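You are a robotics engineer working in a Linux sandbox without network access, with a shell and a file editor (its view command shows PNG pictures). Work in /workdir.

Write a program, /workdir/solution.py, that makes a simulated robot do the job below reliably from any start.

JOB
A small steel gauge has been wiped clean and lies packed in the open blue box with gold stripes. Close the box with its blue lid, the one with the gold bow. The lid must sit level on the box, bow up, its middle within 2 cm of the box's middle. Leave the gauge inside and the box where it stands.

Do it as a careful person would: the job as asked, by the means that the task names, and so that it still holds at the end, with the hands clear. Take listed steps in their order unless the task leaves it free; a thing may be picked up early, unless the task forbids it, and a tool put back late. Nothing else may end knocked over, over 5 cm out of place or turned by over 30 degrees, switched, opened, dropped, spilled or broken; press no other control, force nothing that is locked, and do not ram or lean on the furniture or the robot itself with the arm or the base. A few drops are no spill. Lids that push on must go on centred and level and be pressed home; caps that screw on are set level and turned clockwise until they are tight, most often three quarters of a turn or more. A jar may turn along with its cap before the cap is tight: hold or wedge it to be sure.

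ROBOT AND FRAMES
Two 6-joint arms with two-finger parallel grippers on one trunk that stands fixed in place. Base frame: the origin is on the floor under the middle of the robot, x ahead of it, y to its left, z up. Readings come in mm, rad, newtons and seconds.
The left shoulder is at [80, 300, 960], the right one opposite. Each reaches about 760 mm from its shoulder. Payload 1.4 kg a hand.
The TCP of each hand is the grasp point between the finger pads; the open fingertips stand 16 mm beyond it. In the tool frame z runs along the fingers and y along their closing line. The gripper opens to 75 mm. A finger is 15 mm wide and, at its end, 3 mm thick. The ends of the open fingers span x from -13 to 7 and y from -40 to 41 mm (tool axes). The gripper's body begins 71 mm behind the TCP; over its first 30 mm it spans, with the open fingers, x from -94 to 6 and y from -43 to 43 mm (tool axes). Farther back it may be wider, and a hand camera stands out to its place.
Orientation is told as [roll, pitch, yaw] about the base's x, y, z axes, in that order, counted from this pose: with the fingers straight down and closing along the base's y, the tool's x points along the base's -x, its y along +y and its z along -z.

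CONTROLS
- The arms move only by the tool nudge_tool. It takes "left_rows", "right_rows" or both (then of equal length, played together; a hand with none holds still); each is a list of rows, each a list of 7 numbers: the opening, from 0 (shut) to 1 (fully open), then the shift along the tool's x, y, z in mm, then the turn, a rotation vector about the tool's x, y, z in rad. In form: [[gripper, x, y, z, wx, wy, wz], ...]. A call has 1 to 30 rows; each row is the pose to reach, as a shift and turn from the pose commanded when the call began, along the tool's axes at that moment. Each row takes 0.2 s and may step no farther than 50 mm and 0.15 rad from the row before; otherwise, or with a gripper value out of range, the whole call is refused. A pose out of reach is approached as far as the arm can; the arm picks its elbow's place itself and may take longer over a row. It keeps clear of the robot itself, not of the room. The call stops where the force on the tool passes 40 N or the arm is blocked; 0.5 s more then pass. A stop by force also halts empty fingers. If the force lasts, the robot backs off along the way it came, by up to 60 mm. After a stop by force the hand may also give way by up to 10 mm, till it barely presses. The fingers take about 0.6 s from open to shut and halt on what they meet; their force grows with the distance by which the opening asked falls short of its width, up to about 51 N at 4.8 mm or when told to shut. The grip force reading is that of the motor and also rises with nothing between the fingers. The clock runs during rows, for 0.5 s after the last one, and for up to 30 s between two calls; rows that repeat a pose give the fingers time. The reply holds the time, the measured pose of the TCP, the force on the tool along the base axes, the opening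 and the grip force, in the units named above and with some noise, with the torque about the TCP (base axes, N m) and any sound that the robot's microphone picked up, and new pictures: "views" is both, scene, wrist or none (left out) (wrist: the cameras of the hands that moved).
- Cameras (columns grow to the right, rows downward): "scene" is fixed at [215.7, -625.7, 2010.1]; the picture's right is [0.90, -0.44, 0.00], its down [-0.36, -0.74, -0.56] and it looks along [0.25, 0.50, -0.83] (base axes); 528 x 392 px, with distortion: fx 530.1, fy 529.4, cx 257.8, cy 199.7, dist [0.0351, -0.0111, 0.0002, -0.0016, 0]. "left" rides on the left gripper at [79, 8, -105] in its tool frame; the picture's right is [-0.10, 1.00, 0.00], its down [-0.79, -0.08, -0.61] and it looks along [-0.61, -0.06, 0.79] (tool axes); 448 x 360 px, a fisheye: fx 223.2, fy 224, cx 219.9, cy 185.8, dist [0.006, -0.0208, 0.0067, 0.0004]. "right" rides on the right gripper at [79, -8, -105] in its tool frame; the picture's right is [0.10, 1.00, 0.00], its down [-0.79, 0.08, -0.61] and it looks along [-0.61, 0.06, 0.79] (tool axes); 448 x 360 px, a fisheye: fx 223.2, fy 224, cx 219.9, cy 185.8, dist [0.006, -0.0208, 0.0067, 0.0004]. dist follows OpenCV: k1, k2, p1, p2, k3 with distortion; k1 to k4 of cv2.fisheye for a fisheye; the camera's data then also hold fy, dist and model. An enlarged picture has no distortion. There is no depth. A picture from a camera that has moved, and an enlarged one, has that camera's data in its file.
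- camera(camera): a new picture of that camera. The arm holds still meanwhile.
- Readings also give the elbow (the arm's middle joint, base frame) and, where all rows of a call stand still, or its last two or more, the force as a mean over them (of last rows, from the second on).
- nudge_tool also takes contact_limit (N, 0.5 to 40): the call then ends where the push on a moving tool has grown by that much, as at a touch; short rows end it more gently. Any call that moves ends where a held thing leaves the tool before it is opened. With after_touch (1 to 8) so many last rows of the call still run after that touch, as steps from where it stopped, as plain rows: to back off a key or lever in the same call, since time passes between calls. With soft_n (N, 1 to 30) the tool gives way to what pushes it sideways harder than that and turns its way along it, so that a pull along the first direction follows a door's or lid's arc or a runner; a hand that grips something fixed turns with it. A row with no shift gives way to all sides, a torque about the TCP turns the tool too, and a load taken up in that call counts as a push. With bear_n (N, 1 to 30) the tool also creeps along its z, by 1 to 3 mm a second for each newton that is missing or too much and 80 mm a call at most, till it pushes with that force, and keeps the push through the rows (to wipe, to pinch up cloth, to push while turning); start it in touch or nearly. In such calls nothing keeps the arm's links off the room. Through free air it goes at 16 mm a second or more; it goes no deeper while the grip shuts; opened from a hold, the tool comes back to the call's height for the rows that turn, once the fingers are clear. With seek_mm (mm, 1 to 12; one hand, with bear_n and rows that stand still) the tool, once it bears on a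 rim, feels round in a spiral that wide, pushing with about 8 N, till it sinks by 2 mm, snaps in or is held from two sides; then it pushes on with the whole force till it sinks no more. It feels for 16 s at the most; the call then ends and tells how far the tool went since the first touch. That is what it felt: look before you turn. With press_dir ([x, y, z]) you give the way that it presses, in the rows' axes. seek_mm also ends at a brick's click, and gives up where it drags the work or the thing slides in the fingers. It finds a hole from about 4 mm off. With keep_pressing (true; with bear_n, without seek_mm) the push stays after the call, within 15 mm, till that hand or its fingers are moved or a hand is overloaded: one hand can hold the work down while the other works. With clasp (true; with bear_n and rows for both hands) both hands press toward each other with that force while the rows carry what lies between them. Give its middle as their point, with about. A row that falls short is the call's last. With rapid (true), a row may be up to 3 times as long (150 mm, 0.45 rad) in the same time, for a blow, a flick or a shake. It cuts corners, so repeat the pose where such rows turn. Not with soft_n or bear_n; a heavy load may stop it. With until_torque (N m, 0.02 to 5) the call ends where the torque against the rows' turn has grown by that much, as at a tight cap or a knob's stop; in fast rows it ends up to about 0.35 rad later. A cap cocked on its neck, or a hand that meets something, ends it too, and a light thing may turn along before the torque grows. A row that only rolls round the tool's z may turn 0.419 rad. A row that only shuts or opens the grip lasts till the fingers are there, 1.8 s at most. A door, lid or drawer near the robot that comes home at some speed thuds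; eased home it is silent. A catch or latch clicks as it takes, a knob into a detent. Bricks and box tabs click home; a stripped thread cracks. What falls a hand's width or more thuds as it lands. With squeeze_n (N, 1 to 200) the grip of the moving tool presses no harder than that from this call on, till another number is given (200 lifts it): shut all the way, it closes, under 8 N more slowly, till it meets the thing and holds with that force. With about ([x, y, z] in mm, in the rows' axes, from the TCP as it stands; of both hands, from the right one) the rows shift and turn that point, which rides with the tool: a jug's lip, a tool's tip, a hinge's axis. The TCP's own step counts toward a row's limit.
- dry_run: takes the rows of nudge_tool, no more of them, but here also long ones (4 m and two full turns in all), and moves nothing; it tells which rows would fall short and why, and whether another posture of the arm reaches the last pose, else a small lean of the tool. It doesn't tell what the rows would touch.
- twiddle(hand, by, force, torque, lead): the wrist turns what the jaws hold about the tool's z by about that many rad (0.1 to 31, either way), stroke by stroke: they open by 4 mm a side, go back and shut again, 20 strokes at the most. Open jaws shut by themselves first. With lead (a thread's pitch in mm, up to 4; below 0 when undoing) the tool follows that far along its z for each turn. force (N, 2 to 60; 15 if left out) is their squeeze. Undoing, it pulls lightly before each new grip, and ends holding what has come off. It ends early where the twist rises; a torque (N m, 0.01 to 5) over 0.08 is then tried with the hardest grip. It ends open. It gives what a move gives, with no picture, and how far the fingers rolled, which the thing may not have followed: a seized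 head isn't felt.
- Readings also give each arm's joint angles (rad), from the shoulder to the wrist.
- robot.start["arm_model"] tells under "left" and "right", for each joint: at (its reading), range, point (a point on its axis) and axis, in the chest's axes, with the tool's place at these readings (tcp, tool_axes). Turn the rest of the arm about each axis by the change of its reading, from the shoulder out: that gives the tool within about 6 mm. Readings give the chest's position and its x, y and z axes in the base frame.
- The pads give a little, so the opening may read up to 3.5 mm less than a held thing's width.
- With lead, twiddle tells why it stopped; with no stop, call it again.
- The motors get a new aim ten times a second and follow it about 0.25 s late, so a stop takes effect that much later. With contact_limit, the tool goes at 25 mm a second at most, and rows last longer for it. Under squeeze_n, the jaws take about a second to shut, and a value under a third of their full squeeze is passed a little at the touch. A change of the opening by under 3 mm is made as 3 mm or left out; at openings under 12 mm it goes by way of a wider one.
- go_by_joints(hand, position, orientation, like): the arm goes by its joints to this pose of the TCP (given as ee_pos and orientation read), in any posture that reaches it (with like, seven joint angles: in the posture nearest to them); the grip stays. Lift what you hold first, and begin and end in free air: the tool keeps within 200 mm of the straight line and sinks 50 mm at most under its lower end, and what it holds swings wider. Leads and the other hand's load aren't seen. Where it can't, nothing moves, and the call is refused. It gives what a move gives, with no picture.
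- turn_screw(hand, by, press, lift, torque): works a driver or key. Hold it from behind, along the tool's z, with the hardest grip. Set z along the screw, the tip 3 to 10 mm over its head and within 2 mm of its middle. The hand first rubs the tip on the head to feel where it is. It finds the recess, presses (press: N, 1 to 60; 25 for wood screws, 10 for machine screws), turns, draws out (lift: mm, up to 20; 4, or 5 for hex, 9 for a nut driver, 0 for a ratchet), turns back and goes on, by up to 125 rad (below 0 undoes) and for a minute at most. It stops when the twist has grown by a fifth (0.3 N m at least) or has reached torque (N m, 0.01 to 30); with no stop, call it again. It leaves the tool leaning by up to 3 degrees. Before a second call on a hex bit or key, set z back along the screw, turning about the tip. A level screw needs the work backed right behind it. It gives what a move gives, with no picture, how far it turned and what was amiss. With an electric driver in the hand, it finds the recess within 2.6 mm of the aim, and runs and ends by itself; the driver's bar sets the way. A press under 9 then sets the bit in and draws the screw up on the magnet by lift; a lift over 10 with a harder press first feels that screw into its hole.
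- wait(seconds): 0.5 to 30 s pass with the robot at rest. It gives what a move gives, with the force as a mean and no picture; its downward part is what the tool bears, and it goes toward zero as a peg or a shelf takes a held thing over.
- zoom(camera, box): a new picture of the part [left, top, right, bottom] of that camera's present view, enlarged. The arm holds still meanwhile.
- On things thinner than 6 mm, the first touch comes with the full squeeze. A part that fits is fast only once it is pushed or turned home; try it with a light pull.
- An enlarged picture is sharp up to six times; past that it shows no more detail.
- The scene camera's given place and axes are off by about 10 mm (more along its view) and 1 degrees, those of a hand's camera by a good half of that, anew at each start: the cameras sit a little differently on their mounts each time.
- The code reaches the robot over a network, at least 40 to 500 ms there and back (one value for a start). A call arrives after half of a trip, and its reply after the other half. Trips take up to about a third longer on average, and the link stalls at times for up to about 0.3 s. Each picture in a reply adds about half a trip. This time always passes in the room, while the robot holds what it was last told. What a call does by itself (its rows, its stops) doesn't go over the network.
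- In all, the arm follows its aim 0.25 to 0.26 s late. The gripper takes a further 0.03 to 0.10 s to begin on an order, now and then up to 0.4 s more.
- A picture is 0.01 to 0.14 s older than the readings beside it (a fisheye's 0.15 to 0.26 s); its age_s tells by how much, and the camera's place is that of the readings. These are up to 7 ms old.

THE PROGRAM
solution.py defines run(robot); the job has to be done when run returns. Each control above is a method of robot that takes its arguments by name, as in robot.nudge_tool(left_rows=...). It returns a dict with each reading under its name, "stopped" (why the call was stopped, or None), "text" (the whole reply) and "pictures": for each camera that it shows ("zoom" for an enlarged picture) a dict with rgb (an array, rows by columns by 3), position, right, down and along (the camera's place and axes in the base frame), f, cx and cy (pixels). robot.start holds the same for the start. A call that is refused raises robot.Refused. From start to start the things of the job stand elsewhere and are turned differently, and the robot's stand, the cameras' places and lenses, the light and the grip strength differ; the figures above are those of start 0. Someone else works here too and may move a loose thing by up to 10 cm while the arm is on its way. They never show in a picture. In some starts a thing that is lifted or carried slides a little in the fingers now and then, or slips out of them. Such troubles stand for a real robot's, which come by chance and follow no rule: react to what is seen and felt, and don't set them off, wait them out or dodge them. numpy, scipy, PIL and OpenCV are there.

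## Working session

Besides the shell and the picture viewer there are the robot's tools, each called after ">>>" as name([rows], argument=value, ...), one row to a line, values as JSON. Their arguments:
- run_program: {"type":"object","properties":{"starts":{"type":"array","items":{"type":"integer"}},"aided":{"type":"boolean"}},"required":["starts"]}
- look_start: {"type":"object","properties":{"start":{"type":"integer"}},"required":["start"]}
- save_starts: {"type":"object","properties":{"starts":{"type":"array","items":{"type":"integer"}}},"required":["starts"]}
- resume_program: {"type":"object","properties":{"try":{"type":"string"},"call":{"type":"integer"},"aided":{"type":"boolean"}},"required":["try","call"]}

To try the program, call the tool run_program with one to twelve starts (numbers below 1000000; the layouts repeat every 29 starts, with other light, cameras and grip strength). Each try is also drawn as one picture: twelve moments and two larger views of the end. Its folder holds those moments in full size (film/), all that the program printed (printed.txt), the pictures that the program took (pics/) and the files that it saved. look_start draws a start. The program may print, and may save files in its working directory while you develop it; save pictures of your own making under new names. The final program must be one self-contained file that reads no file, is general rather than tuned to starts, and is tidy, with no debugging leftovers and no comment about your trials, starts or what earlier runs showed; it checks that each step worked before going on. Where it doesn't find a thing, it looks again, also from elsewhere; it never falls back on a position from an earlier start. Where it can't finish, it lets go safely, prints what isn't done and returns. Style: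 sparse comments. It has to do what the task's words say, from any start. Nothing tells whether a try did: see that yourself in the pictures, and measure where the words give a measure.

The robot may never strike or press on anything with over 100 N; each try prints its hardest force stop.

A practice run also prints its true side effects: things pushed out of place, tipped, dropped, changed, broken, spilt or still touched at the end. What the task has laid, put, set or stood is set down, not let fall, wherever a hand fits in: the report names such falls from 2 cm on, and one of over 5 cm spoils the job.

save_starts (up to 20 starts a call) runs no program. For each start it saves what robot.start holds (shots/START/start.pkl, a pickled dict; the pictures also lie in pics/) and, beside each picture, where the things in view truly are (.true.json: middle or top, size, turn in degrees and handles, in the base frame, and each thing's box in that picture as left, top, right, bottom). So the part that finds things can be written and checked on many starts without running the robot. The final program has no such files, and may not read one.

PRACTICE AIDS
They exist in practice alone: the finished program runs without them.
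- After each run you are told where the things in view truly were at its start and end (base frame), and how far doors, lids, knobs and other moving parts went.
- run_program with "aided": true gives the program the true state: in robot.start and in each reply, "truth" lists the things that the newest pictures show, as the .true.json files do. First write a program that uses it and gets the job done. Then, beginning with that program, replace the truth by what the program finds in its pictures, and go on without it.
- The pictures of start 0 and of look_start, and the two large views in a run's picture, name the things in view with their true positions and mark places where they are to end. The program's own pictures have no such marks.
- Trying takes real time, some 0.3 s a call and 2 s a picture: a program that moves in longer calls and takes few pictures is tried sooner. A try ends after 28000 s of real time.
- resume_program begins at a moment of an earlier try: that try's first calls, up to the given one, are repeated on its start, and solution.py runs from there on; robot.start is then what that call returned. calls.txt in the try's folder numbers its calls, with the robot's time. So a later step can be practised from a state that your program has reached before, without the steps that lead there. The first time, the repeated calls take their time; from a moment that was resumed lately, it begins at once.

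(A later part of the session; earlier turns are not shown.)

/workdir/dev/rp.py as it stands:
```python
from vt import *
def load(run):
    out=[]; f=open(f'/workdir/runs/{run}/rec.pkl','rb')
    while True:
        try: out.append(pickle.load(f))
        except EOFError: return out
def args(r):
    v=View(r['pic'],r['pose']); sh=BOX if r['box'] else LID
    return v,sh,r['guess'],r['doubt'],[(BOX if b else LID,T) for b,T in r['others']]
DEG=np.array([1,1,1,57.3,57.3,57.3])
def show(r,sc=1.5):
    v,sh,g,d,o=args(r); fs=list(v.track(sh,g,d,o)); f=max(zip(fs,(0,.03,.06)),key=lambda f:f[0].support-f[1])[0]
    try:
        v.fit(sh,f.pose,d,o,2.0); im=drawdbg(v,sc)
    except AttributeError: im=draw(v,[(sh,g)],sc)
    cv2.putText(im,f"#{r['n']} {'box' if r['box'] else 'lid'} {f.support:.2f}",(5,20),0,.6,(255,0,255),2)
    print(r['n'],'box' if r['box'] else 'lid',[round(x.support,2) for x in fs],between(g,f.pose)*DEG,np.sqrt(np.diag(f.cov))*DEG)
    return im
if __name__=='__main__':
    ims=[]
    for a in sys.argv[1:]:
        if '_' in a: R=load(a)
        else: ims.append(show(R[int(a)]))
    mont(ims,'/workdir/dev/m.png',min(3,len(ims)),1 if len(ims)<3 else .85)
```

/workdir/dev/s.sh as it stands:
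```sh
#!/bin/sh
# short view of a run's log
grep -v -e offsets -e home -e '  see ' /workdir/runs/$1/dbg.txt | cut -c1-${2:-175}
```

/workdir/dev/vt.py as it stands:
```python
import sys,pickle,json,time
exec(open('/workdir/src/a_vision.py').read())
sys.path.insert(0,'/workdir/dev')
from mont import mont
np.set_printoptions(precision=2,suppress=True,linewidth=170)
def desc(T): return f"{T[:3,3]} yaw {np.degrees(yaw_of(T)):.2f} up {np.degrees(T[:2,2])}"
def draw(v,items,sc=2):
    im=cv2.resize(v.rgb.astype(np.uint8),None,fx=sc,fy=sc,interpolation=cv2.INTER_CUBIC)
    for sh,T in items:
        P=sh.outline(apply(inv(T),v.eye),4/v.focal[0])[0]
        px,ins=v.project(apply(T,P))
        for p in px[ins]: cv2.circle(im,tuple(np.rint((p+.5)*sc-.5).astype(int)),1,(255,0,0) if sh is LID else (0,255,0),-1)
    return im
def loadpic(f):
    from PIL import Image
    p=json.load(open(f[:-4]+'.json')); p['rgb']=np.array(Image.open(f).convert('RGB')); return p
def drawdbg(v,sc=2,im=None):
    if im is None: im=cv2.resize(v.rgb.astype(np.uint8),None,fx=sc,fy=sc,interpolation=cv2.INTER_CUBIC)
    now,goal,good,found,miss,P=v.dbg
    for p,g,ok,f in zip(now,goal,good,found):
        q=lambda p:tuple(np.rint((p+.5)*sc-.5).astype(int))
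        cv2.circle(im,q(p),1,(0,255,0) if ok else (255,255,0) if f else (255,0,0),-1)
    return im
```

```bash
cd /workdir; dev/s.sh 012_start24 | head -40; echo; dev/s.sh 012_start13
```

```text
calibrate True [ 75.1   8.2 -95.3]
calibrate True [  77.3  -15.2 -107. ]
survey
    search scene lid 0.78 [648.1  67.1 896.6] yaw 92.0 up [-0.5 -0.6]
#0    miss left lid 0.49 0.43
#1    miss right lid 0.42 0.35
    search scene box 0.74 [634.6 232.3 993.2] yaw 0.2 up [-0.6 -0.9]
  t=6 box [638.6 217.6 996.7] yaw 0.6 up [-0. -0.] | lid [650.8  52.  900. ] yaw 92.1 up [-0. -0.] | rel [  10.6 -165.7  -96.7] yaw 91.5 up [0. 0.]
     truth ([633.0, 200.0, 948.0], 90.0, 0) ([644.0, 35.0, 926.0], 92.0, 0)
take right cost 4.07 lean 61 skew -45
  t=24 box [643.6 213.2 996.5] yaw 0.3 up [-0.  0.] | lid [659.8  51.5 900.1] yaw 93.1 up [ 0. -0.] | rel [  15.4 -161.8  -96.3] yaw 92.8 up [ 0. -0.]
     truth ([633.0, 200.0, 948.0], 90.0, 0) ([646.0, 44.0, 926.0], 92.0, 0)
shut 17.8
  grasp [-53.6  -6.3  46.5] [ 10.5 -74.4  -4.6] 17.8
  grasp [-53.8  -6.7  46.9] [ 11.6 -74.5  -4.8] 17.8
TROUBLE no way to carry the lid past the box
survey
#12    miss scene box 0.69 0.39
#13    miss left box 0.88 0.53
  t=36 box [642.4 216.5 997.2] yaw -2.7 up [-0.  0.] | lid [665.1  67.1 897. ] yaw 49.4 up [0.1 0. ] | rel [  29.8 -148.1 -100.2] yaw 52.2 up [0.2 0. ]
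     truth ([640.0, 222.0, 948.0], 86.0, 0) ([651.0, 59.0, 926.0], 49.0, 0)
take left cost 3.62 lean 58 skew -45
  t=49 box [639.2 218.4 997.3] yaw -2.7 up [-0.  0.] | lid [655.5  70.7 897.6] yaw 50.8 up [-0.2  0.1] | rel [  23.2 -146.8  -99.8] yaw 53.5 up [-0.2  0. ]
     truth ([640.0, 222.0, 948.0], 86.0, 0) ([651.0, 59.0, 926.0], 49.0, 0)
shut 17.1
  grasp [-16.8  -2.1  44.1] [  8.6 -59.3  -0.6] 17.1
  grasp [-16.9  -1.9  44.2] [  8.5 -59.3  -0.7] 17.1
  grasp [-16.6  -2.   43.7] [  8.5 -58.8  -0.5] 17.1
survey
#24    miss scene box 0.72 0.55
  t=65 box [646.  236.2 997.3] yaw -2.6 up [-0.  0.] | lid [620.3  46.  902.1] yaw 2.0 up [ 0.5 -0.1] | rel [ -17.2 -191.1  -95.3] yaw 4.6 up [ 0.5 -0.1]
     truth ([641.0, 230.0, 948.0], 87.0, 0) ([613.0, 40.0, 926.0], 1.0, 0)
take left cost 0.07 lean 59 skew 0
  t=82 box [644.7 237.9 997.4] yaw -2.7 up [-0.  0.] | lid [616.8  49.7 901.8] yaw 1.1 up [0.  0.3] | rel [ -19.1 -189.3  -95.7] yaw 3.8 up [0.  0.2]
     truth ([641.0, 230.0, 948.0], 87.0, 0) ([613.0, 40.0, 926.0], 1.0, 0)
shut 16.8
  grasp [-4.8 -0.3 46.5] [  7.  -59.9  -1. ] 16.8
  grasp [-5.1 -0.2 47.2] [  7.2 -60.5  -1.1] 16.8
  grasp [-5.2 -0.2 47.3] [  7.3 -60.6  -1.1] 16.8
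#34    miss right box 0.39 0.38

calibrate True [  83.2   10.1 -108.4]
calibrate True [  75.4  -12.6 -105.1]
survey
    search scene lid 0.89 [630.8 -55.1 908.8] yaw 35.9 up [-0.1 -0.7]
    search scene box 0.76 [688.1 149.8 986.7] yaw 177.8 up [-2.3 -0.1]
  t=6 box [682.6 143.  997. ] yaw 178.6 up [-0.  0.] | lid [630.9 -66.1 900.4] yaw 35.3 up [ 0. -0.] | rel [ 46.6 210.2 -96.6] yaw -143.3 up [-0.1  0. ]
     truth ([676.0, 150.0, 948.0], 90.0, 0) ([629.0, -59.0, 926.0], -144.0, 0)
take right cost 0.33 lean 54 skew 0
  t=21 box [679.9 142.8 997. ] yaw 178.6 up [-0.  0.] | lid [626.8 -66.1 900.4] yaw 35.3 up [ 0. -0.] | rel [ 48.1 210.1 -96.6] yaw -143.4 up [-0.1  0. ]
     truth ([676.0, 150.0, 948.0], 90.0, 0) ([629.0, -59.0, 926.0], -144.0, 0)
shut 17.3
  grasp [-0.5  0.1 49.3] [  6.6 -54.4  -0.5] 17.3
  grasp [-0.4  0.1 49.3] [  6.7 -54.4  -0.5] 17.3
  grasp [-0.3 -0.  49.2] [  6.8 -54.5  -0.5] 17.3
survey
  t=41 box [678.3 143.5 997. ] yaw 178.7 up [-0.1  0. ] | lid [582.7 -25.4 900.4] yaw -4.6 up [ 0.2 -0.1] | rel [ 91.9 170.9 -96.5] yaw 176.6 up [-0.3  0.1]
     truth ([676.0, 150.0, 948.0], 90.0, 0) ([584.0, -20.0, 926.0], 176.0, 0)
take left cost 0.65 lean 61 skew 0
  t=55 box [677.8 144.  997. ] yaw 178.8 up [-0.1  0. ] | lid [582.8 -22.  900.4] yaw -4.7 up [0.4 0.1] | rel [ 91.6 168.  -96.6] yaw 176.5 up [-0.5 -0.1]
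     truth ([676.0, 150.0, 948.0], 90.0, 0) ([584.0, -20.0, 926.0], 176.0, 0)
shut 17.3
  grasp [-14.7  -1.6  44.7] [  5.3 -60.7   0.2] 17.3
  grasp [-14.7  -1.7  45.2] [  5.5 -61.2   0.1] 17.3
  grasp [-14.9  -1.7  45.4] [  5.5 -61.4   0.1] 17.3
#23    miss right box 0.01 -2.95
  t=61 box [677.3 143.5 997.1] yaw 178.5 up [-0.1 -0. ] | lid [579.6 -23.2 912.2] yaw -4.7 up [ 1.8 -1.1] | rel [ 93.3 169.2 -84.7] yaw 176.8 up [-1.9  1.1]
     truth ([676.0, 150.0, 948.0], 90.0, 0) ([582.0, -19.0, 938.0], 176.0, 2)
carry 0.390895719664385 ['[ 557.8   -6.6 1027.1] yaw -4.7 up [ 0. -0.]', '[ 677.3  143.5 1027.1] yaw -1.5 up [-0.1 -0. ]']
  grasp [-13.4  -1.9  42.7] [  5.2 -58.5   0.6] 17.3
#30    miss right lid 0.30 -1.57
  t=67 box [674.9 145.1 997.1] yaw 179.2 up [-0.1 -0. ] | lid [ 562.    -5.4 1025.6] yaw -4.4 up [-0.1  0.1] | rel [110.8 152.   28.7] yaw 176.4 up [-0.  -0.2]
     truth ([676.0, 150.0, 948.0], 90.0, 0) ([563.0, -2.0, 1051.0], 176.0, 0)
carry 0.35794334184938187 ['[ 674.9  145.1 1027.1] yaw -0.8 up [-0.1 -0. ]']
  grasp [-14.2  -2.   44.7] [  5.3 -60.6   0.3] 17.3
  t=79 box [674.7 145.7 997.1] yaw 179.1 up [-0.1 -0. ] | lid [ 671.4  141.6 1028.3] yaw -0.8 up [0.2 0.5] | rel [ 3.2  4.2 31.2] yaw -180.0 up [-0.3 -0.5]
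     truth ([676.0, 150.0, 948.0], 90.0, 0) ([673.0, 146.0, 1055.0], 179.0, 1)
  align [  3.3   4.1 -21.2   0.5  -0.3  -0. ]
  grasp [-14.1  -2.   44.9] [  5.5 -60.3   0.7] 17.3
  t=90 box [675.5 145.8 997.1] yaw 179.0 up [-0.1  0. ] | lid [ 675.8  147.2 1011.9] yaw -1.1 up [-0.8  0.2] | rel [-0.3 -1.4 14.8] yaw 179.9 up [ 0.7 -0.2]
     truth ([676.0, 150.0, 948.0], 90.0, 0) ([676.0, 151.0, 1038.0], 179.0, 1)
  align [-0.3 -1.4 -4.8  0.2  0.7  0.1]
  grasp [-13.7  -2.2  44.4] [  5.5 -59.8   0.8] 17.3
  t=96 box [675.3 146.  997.1] yaw 179.0 up [-0.1  0. ] | lid [ 675.8  148.7 1006.5] yaw -0.6 up [ 0.1 -0. ] | rel [-0.5 -2.6  9.4] yaw -179.6 up [-0.1  0. ]
     truth ([676.0, 150.0, 948.0], 90.0, 0) ([676.0, 152.0, 1033.0], 180.0, 0)
  align [-0.5 -2.6  0.6 -0.  -0.1 -0.4]
  grasp [-14.2  -2.1  45.1] [  5.7 -60.7   0.7] 17.3
  t=103 box [675.7 145.8 997.1] yaw 178.9 up [-0.1  0. ] | lid [ 675.8  147.2 1004. ] yaw -0.9 up [ 0.3 -0.1] | rel [-0.1 -1.5  6.9] yaw -179.8 up [-0.4  0.1]
     truth ([676.0, 150.0, 948.0], 90.0, 0) ([676.0, 151.0, 1031.0], 179.0, 0)
  align [-0.1 -1.5  3.1 -0.1 -0.4 -0.2]
  grasp [-14.2  -2.   45.1] [  5.8 -60.7   0.6] 17.3
  t=112 box [675.6 146.  997.1] yaw 178.8 up [-0.1  0. ] | lid [ 675.3  145.1 1004.3] yaw -1.3 up [ 0.2 -0. ] | rel [0.3 1.  7.2] yaw 179.8 up [-0.3  0. ]
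     truth ([676.0, 150.0, 948.0], 90.0, 0) ([676.0, 149.0, 1031.0], 179.0, 0)
  align [ 0.3  1.   2.8 -0.  -0.3  0.2]
  down [7.4, -1.8, 3.1]
  grasp [-14.5  -2.1  45.4] [  6.4 -61.1   0.3] 17.3
  t=117 box [676.4 145.9 997.1] yaw 178.6 up [-0.1  0. ] | lid [676.4 145.3 996.4] yaw -1.4 up [-0.5  0. ] | rel [ 0.1  0.6 -0.7] yaw -180.0 up [0.4 0. ]
     truth ([677.0, 150.0, 948.0], 90.0, 0) ([676.0, 149.0, 1023.0], 179.0, 1)
  grasp [-14.3  -2.   45.2] [  6.5 -61.    0.2] 17.3
  t=121 box [676.3 146.6 997.1] yaw 178.9 up [-0.1  0. ] | lid [ 672.5  146.9 1013.6] yaw -1.3 up [-0.2 -0. ] | rel [ 3.8 -0.3 16.5] yaw 179.7 up [0.1 0. ]
     truth ([677.0, 150.0, 948.0], 90.0, 0) ([673.0, 150.0, 1040.0], 179.0, 1)
  align [ 3.8 -0.4 -6.5 -0.   0.1  0.3]
  grasp [-14.3  -1.8  44.7] [  6.9 -61.9  -0.6] 17.3
  t=131 box [676.4 146.3 997.1] yaw 178.8 up [-0.1  0. ] | lid [ 674.5  145.  1003.8] yaw -3.0 up [ 2.  -0.1] | rel [1.9 1.4 6.7] yaw 178.1 up [-2.1  0.1]
     truth ([677.0, 150.0, 948.0], 90.0, 0) ([676.0, 148.0, 1030.0], 177.0, 2)
  align [ 1.9  1.4  3.3 -0.1 -2.1  1.9]
  grasp [-13.9  -2.2  45.2] [  8.8 -62.8   0.3] 17.3
  t=136 box [676.4 146.4 997.1] yaw 178.7 up [-0.1  0. ] | lid [ 676.5  147.7 1006.7] yaw -1.4 up [-0.2  0.2] | rel [-0.1 -1.3  9.6] yaw 180.0 up [ 0.1 -0.2]
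     truth ([677.0, 150.0, 948.0], 90.0, 0) ([676.0, 151.0, 1033.0], 179.0, 1)
  align [-0.1 -1.3  0.4  0.2  0.1  0. ]
  down [6.8, -2.3, 2.6]
  grasp [-21.4  -1.6  53.5] [ 14.6 -73.2  -6.1] 17.3
  t=141 box [676.9 146.1 997.1] yaw 178.7 up [-0.1  0. ] | lid [679.5 146.2 998.4] yaw -1.2 up [-0.3  0.4] | rel [-2.5 -0.2  1.3] yaw -179.9 up [ 0.2 -0.4]
     truth ([677.0, 150.0, 948.0], 90.0, 0) ([679.0, 151.0, 1024.0], 179.0, 1)
  grasp [-20.8  -1.9  53. ] [ 14.5 -72.7  -5.8] 17.3
  t=145 box [677.5 145.8 997.2] yaw 178.7 up [-0.1  0. ] | lid [ 673.4  147.6 1015. ] yaw -1.5 up [1.5 0. ] | rel [ 4.1 -1.7 17.8] yaw 179.8 up [-1.6 -0.1]
     truth ([677.0, 150.0, 948.0], 90.0, 0) ([673.0, 152.0, 1042.0], 179.0, 0)
  align [ 4.1 -1.8 -7.8  0.  -1.6  0.2]
  grasp [-19.9  -2.1  52.2] [ 13.  -71.7  -4.6] 17.3
  t=154 box [677.8 145.2 997.3] yaw 178.6 up [-0.1  0. ] | lid [ 679.1  147.  1006.4] yaw -1.4 up [-0.6 -0.1] | rel [-1.3 -1.8  9.1] yaw -179.9 up [0.6 0.1]
     truth ([677.0, 150.0, 948.0], 90.0, 0) ([677.0, 152.0, 1033.0], 179.0, 1)
  align [-1.3 -1.8  0.9 -0.1  0.6 -0.1]
  down [6.6, -2.3, 3.0]
  grasp [-14.3  -2.   44.5] [  9.5 -65.5  -2.4] 17.3
  t=160 box [677.7 144.8 997.3] yaw 178.5 up [-0.1  0. ] | lid [679.7 146.5 997.3] yaw -1.2 up [-0.2 -0.1] | rel [-1.9 -1.7  0. ] yaw -179.7 up [0.1 0.2]
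     truth ([677.0, 150.0, 948.0], 90.0, 0) ([678.0, 151.0, 1023.0], 179.0, 1)
  grasp [-13.2  -2.3  44.1] [ 11.1 -65.2  -1.7] 17.3
  t=165 box [677.8 145.3 997.3] yaw 178.7 up [-0.1  0. ] | lid [ 671.6  148.6 1006. ] yaw -1.7 up [ 2.1 -0.5] | rel [ 6.3 -3.2  8.7] yaw 179.7 up [-2.2  0.5]
     truth ([677.0, 150.0, 948.0], 90.0, 0) ([671.0, 152.0, 1033.0], 179.0, 2)
  align [ 6.2 -3.3  1.3 -0.5 -2.2  0.3]
  grasp [-13.   -2.3  43.9] [ 10.8 -64.9  -1.5] 17.3
  t=174 box [677.7 145.1 997.3] yaw 178.6 up [-0.1  0. ] | lid [ 678.1  144.6 1005.5] yaw -1.5 up [-0.1 -0.1] | rel [-0.4  0.5  8.2] yaw 179.9 up [0.  0.1]
     truth ([677.0, 150.0, 948.0], 90.0, 0) ([677.0, 149.0, 1032.0], 179.0, 1)
  align [-0.4  0.5  1.7 -0.1  0.   0. ]
  down [4.1, -1.5, 0.5]
  grasp [-13.6  -2.2  43.6] [ 11.  -66.1  -1.7] 17.3
  t=179 box [678.6 144.6 997.3] yaw 178.0 up [-0.1  0. ] | lid [678.  145.4 989.4] yaw -1.6 up [-0.2 -0.2] | rel [ 0.6 -0.7 -7.9] yaw -179.6 up [0.1 0.2]
     truth ([678.0, 149.0, 948.0], 89.0, 0) ([677.0, 150.0, 1016.0], 179.0, 1)
  down [3.8, -1.6, 2.9]
inspect dict_values([3, 3])
  t=188 box [678.7 144.5 997.4] yaw 177.9 up [-0.1  0. ] | lid [678.7 144.6 971.1] yaw -1.4 up [ 0.3 -0.1] | rel [ -0.   -0.1 -26.3] yaw -179.3 up [-0.4  0.1]
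     truth ([678.0, 150.0, 948.0], 89.0, 0) ([678.0, 149.0, 997.0], 179.0, 0)
survey
#137    miss right lid 0.38 -0.10
  t=197 box [678.3 144.9 997.5] yaw 177.5 up [-0.1  0. ] | lid [678.3 145.3 971.2] yaw -1.2 up [ 0.4 -0.1] | rel [  0.1  -0.4 -26.3] yaw -178.8 up [-0.5  0.1]
     truth ([678.0, 150.0, 948.0], 89.0, 0) ([678.0, 149.0, 997.0], 179.0, 0)
```

View /workdir/runs/012_start24/film.png

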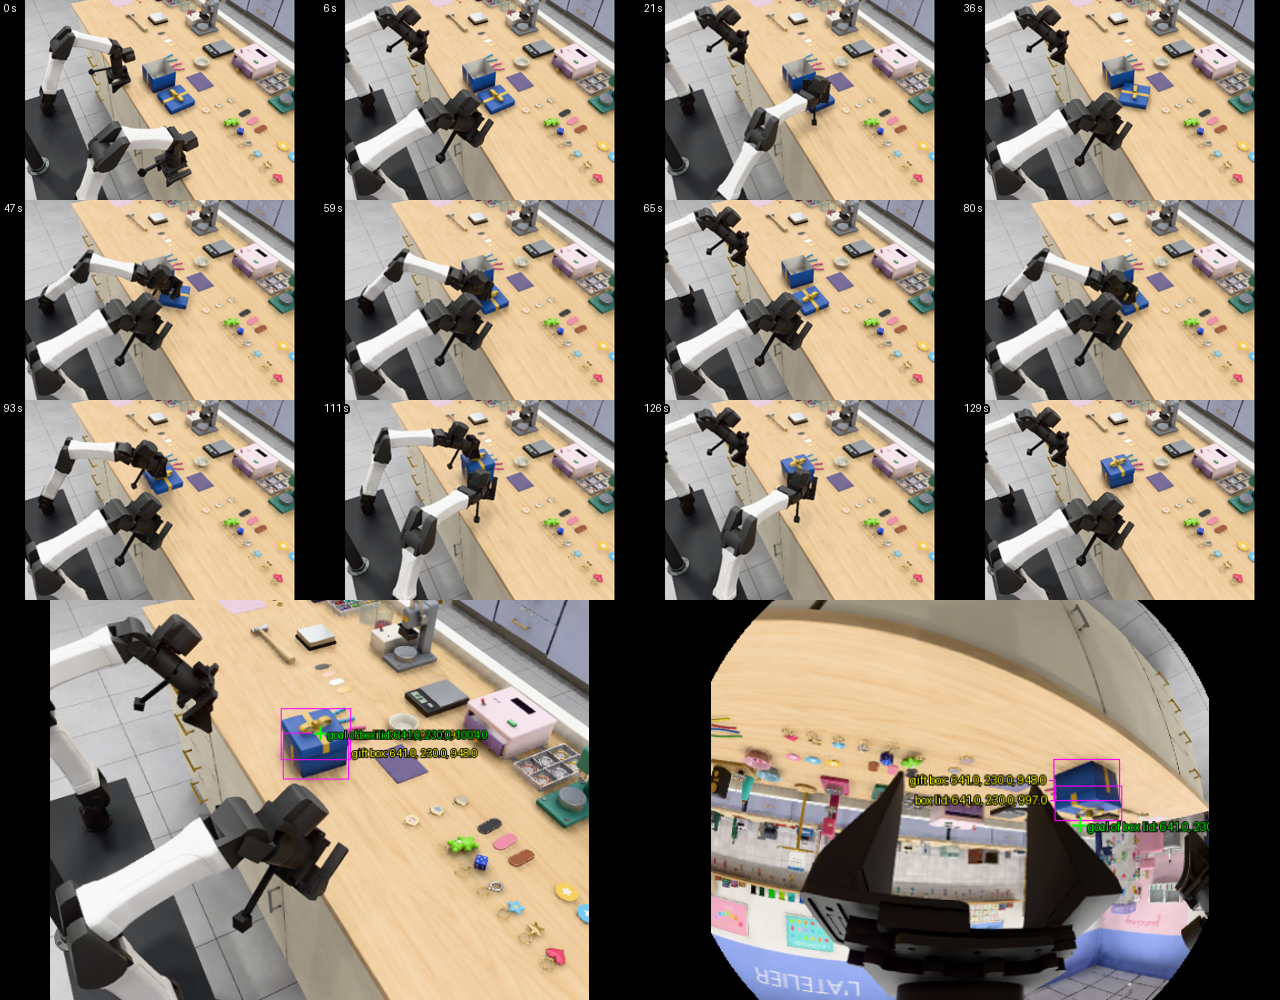

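```bash
cd /workdir; grep -n -B12 -A16 'down \[6.8' runs/012_start13/dbg.txt | cut -c1-170 | grep -v offsets
```

```text
207-      home [ 0.2 -0.5  0.8  0.2  0.   0.1] lag [ 0.1 -1.8 14.  -0.4 -1.7  0.2]
208-#81    see left lid 0.91 0.91 [-0.5 -0.5  0.1 -0.3 -0.1 -1.5] [0.6 0.2 2.4 0.1 2.1 0.4]
209-  grasp [-13.9  -2.2  45.2] [  8.8 -62.8   0.3] 17.3
210-#82    see left box 0.92 0.92 [-0.4 -0.9 -0.5 -0.1  0.3 -0.1] [0.3 0.2 1.  0.1 0.8 0.2]
211-#83    see right box 0.74 0.74 [-0.3 -0.9  0.2  0.2  0.2  0.1] [0.5 0.8 0.5 0.4 0.2 0.4]
212-#84    see right lid 0.81 0.80 [ 1.   1.1  0.   0.  -0.1  1.2] [0.4 0.9 0.3 0.2 0.1 0.2]
213-#85    see scene box 0.74 0.65 [-1.1 -0.5  1.2  0.  -1.3 -1. ] [0.6 2.  2.7 0.2 0.2 0.2]
214-#86    see scene lid 0.71 0.66 [-0.6  0.2  1.   0.7  0.7  0.6] [0.3 0.9 1.  0.2 0.2 0.1]
215-  t=136 box [676.4 146.4 997.1] yaw 178.7 up [-0.1  0. ] | lid [ 676.5  147.7 1006.7] yaw -1.4 up [-0.2  0.2] | rel [-0.1 -1.3  9.6] yaw 180.0 up [ 0.1 -0.2]
216-     truth ([677.0, 150.0, 948.0], 90.0, 0) ([676.0, 151.0, 1033.0], 179.0, 1)
218-  align [-0.1 -1.3  0.4  0.2  0.1  0. ]
219:  down [6.8, -2.3, 2.6]
220-#87    see left lid 0.83 0.76 [ -4.4  -0.7 -14.    0.5  13.   -1.6] [0.8 0.3 1.2 0.1 1.2 0.4]
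221-  grasp [-21.4  -1.6  53.5] [ 14.6 -73.2  -6.1] 17.3
222-#88    see left box 0.94 0.94 [ 0.  -0.2 -0.   0.   0.2  0.3] [ 0.3  0.2 10.3  0.3  0.6  0.2]
223-#89    see right box 0.64 0.64 [ 0.4  0.2 -0.3  0.2  0.2  0.4] [0.6 1.1 0.7 0.7 0.3 0.4]
224-#90    see right lid 0.83 0.53 [ 2.6  2.3 11.1 -0.4 -9.5  1.1] [0.5 0.9 0.3 0.2 0.1 0.2]
225-#91    see scene box 0.58 0.56 [-0.2  2.2 -4.7  1.2 -0.3 -0.1] [1.  2.7 3.8 1.4 0.4 0.3]
226-#92    see scene lid 0.70 0.64 [-1.   1.2  0.8  0.7  0.4  0.4] [0.3 0.9 1.  0.2 0.2 0.1]
227-  t=141 box [676.9 146.1 997.1] yaw 178.7 up [-0.1  0. ] | lid [679.5 146.2 998.4] yaw -1.2 up [-0.3  0.4] | rel [-2.5 -0.2  1.3] yaw -179.9 up [ 0.2 -0.4]
228-     truth ([677.0, 150.0, 948.0], 90.0, 0) ([679.0, 151.0, 1024.0], 179.0, 1)
230-#93    see left lid 0.82 0.77 [ -4.6   0.2 -11.2   0.4  10.3  -1.6] [0.9 0.3 1.3 0.1 1.3 0.5]
231-  grasp [-20.8  -1.9  53. ] [ 14.5 -72.7  -5.8] 17.3
232-#94    see left box 0.82 0.81 [-0.4  2.3  1.4  0.1 -0.2  0.3] [0.4 0.2 1.3 0.2 1.  0.2]
233-#95    see right box 0.73 0.71 [-0.2 -1.8  0.8  0.3  0.2 -0. ] [0.6 0.9 0.5 0.4 0.2 0.5]
234-#96    see right lid 0.73 0.54 [ 2.5  0.4  9.9 -0.2 -7.8  1.1] [0.5 1.  0.4 0.3 0.2 0.2]
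235-#97    see scene box 0.79 0.79 [ 0.3  1.5 -2.1 -0.2 -0.1 -0. ] [0.5 1.7 2.3 0.2 0.2 0.2]
```

```bash
cd /workdir/dev; python3 rp.py 012_start13 81 87 93 84 90 92
```

```text
81 lid [np.float64(0.91), np.float64(0.89), np.float64(0.53)] [-0.45 -0.54  0.12 -0.26 -0.08 -1.54] [0.6  0.21 2.44 0.14 2.15 0.44]
87 lid [np.float64(0.83), np.float64(0.83), np.float64(0.56)] [ -4.4   -0.67 -14.03   0.54  13.01  -1.58] [0.81 0.31 1.25 0.09 1.16 0.45]
93 lid [np.float64(0.82), np.float64(0.82), np.float64(0.82)] [ -4.6    0.22 -11.24   0.37  10.35  -1.55] [0.87 0.32 1.34 0.1  1.25 0.47]
84 lid [np.float64(0.81), np.float64(0.81), np.float64(0.81)] [ 0.98  1.14  0.03  0.01 -0.05  1.24] [0.44 0.91 0.28 0.23 0.15 0.22]
90 lid [np.float64(0.62), np.float64(0.83), np.float64(0.11)] [ 2.6   2.35 11.1  -0.38 -9.5   1.14] [0.45 0.93 0.28 0.23 0.14 0.23]
92 lid [np.float64(0.7), np.float64(0.7), np.float64(0.37)] [-0.99  1.23  0.85  0.7   0.38  0.43] [0.26 0.9  0.98 0.22 0.22 0.1 ]
```

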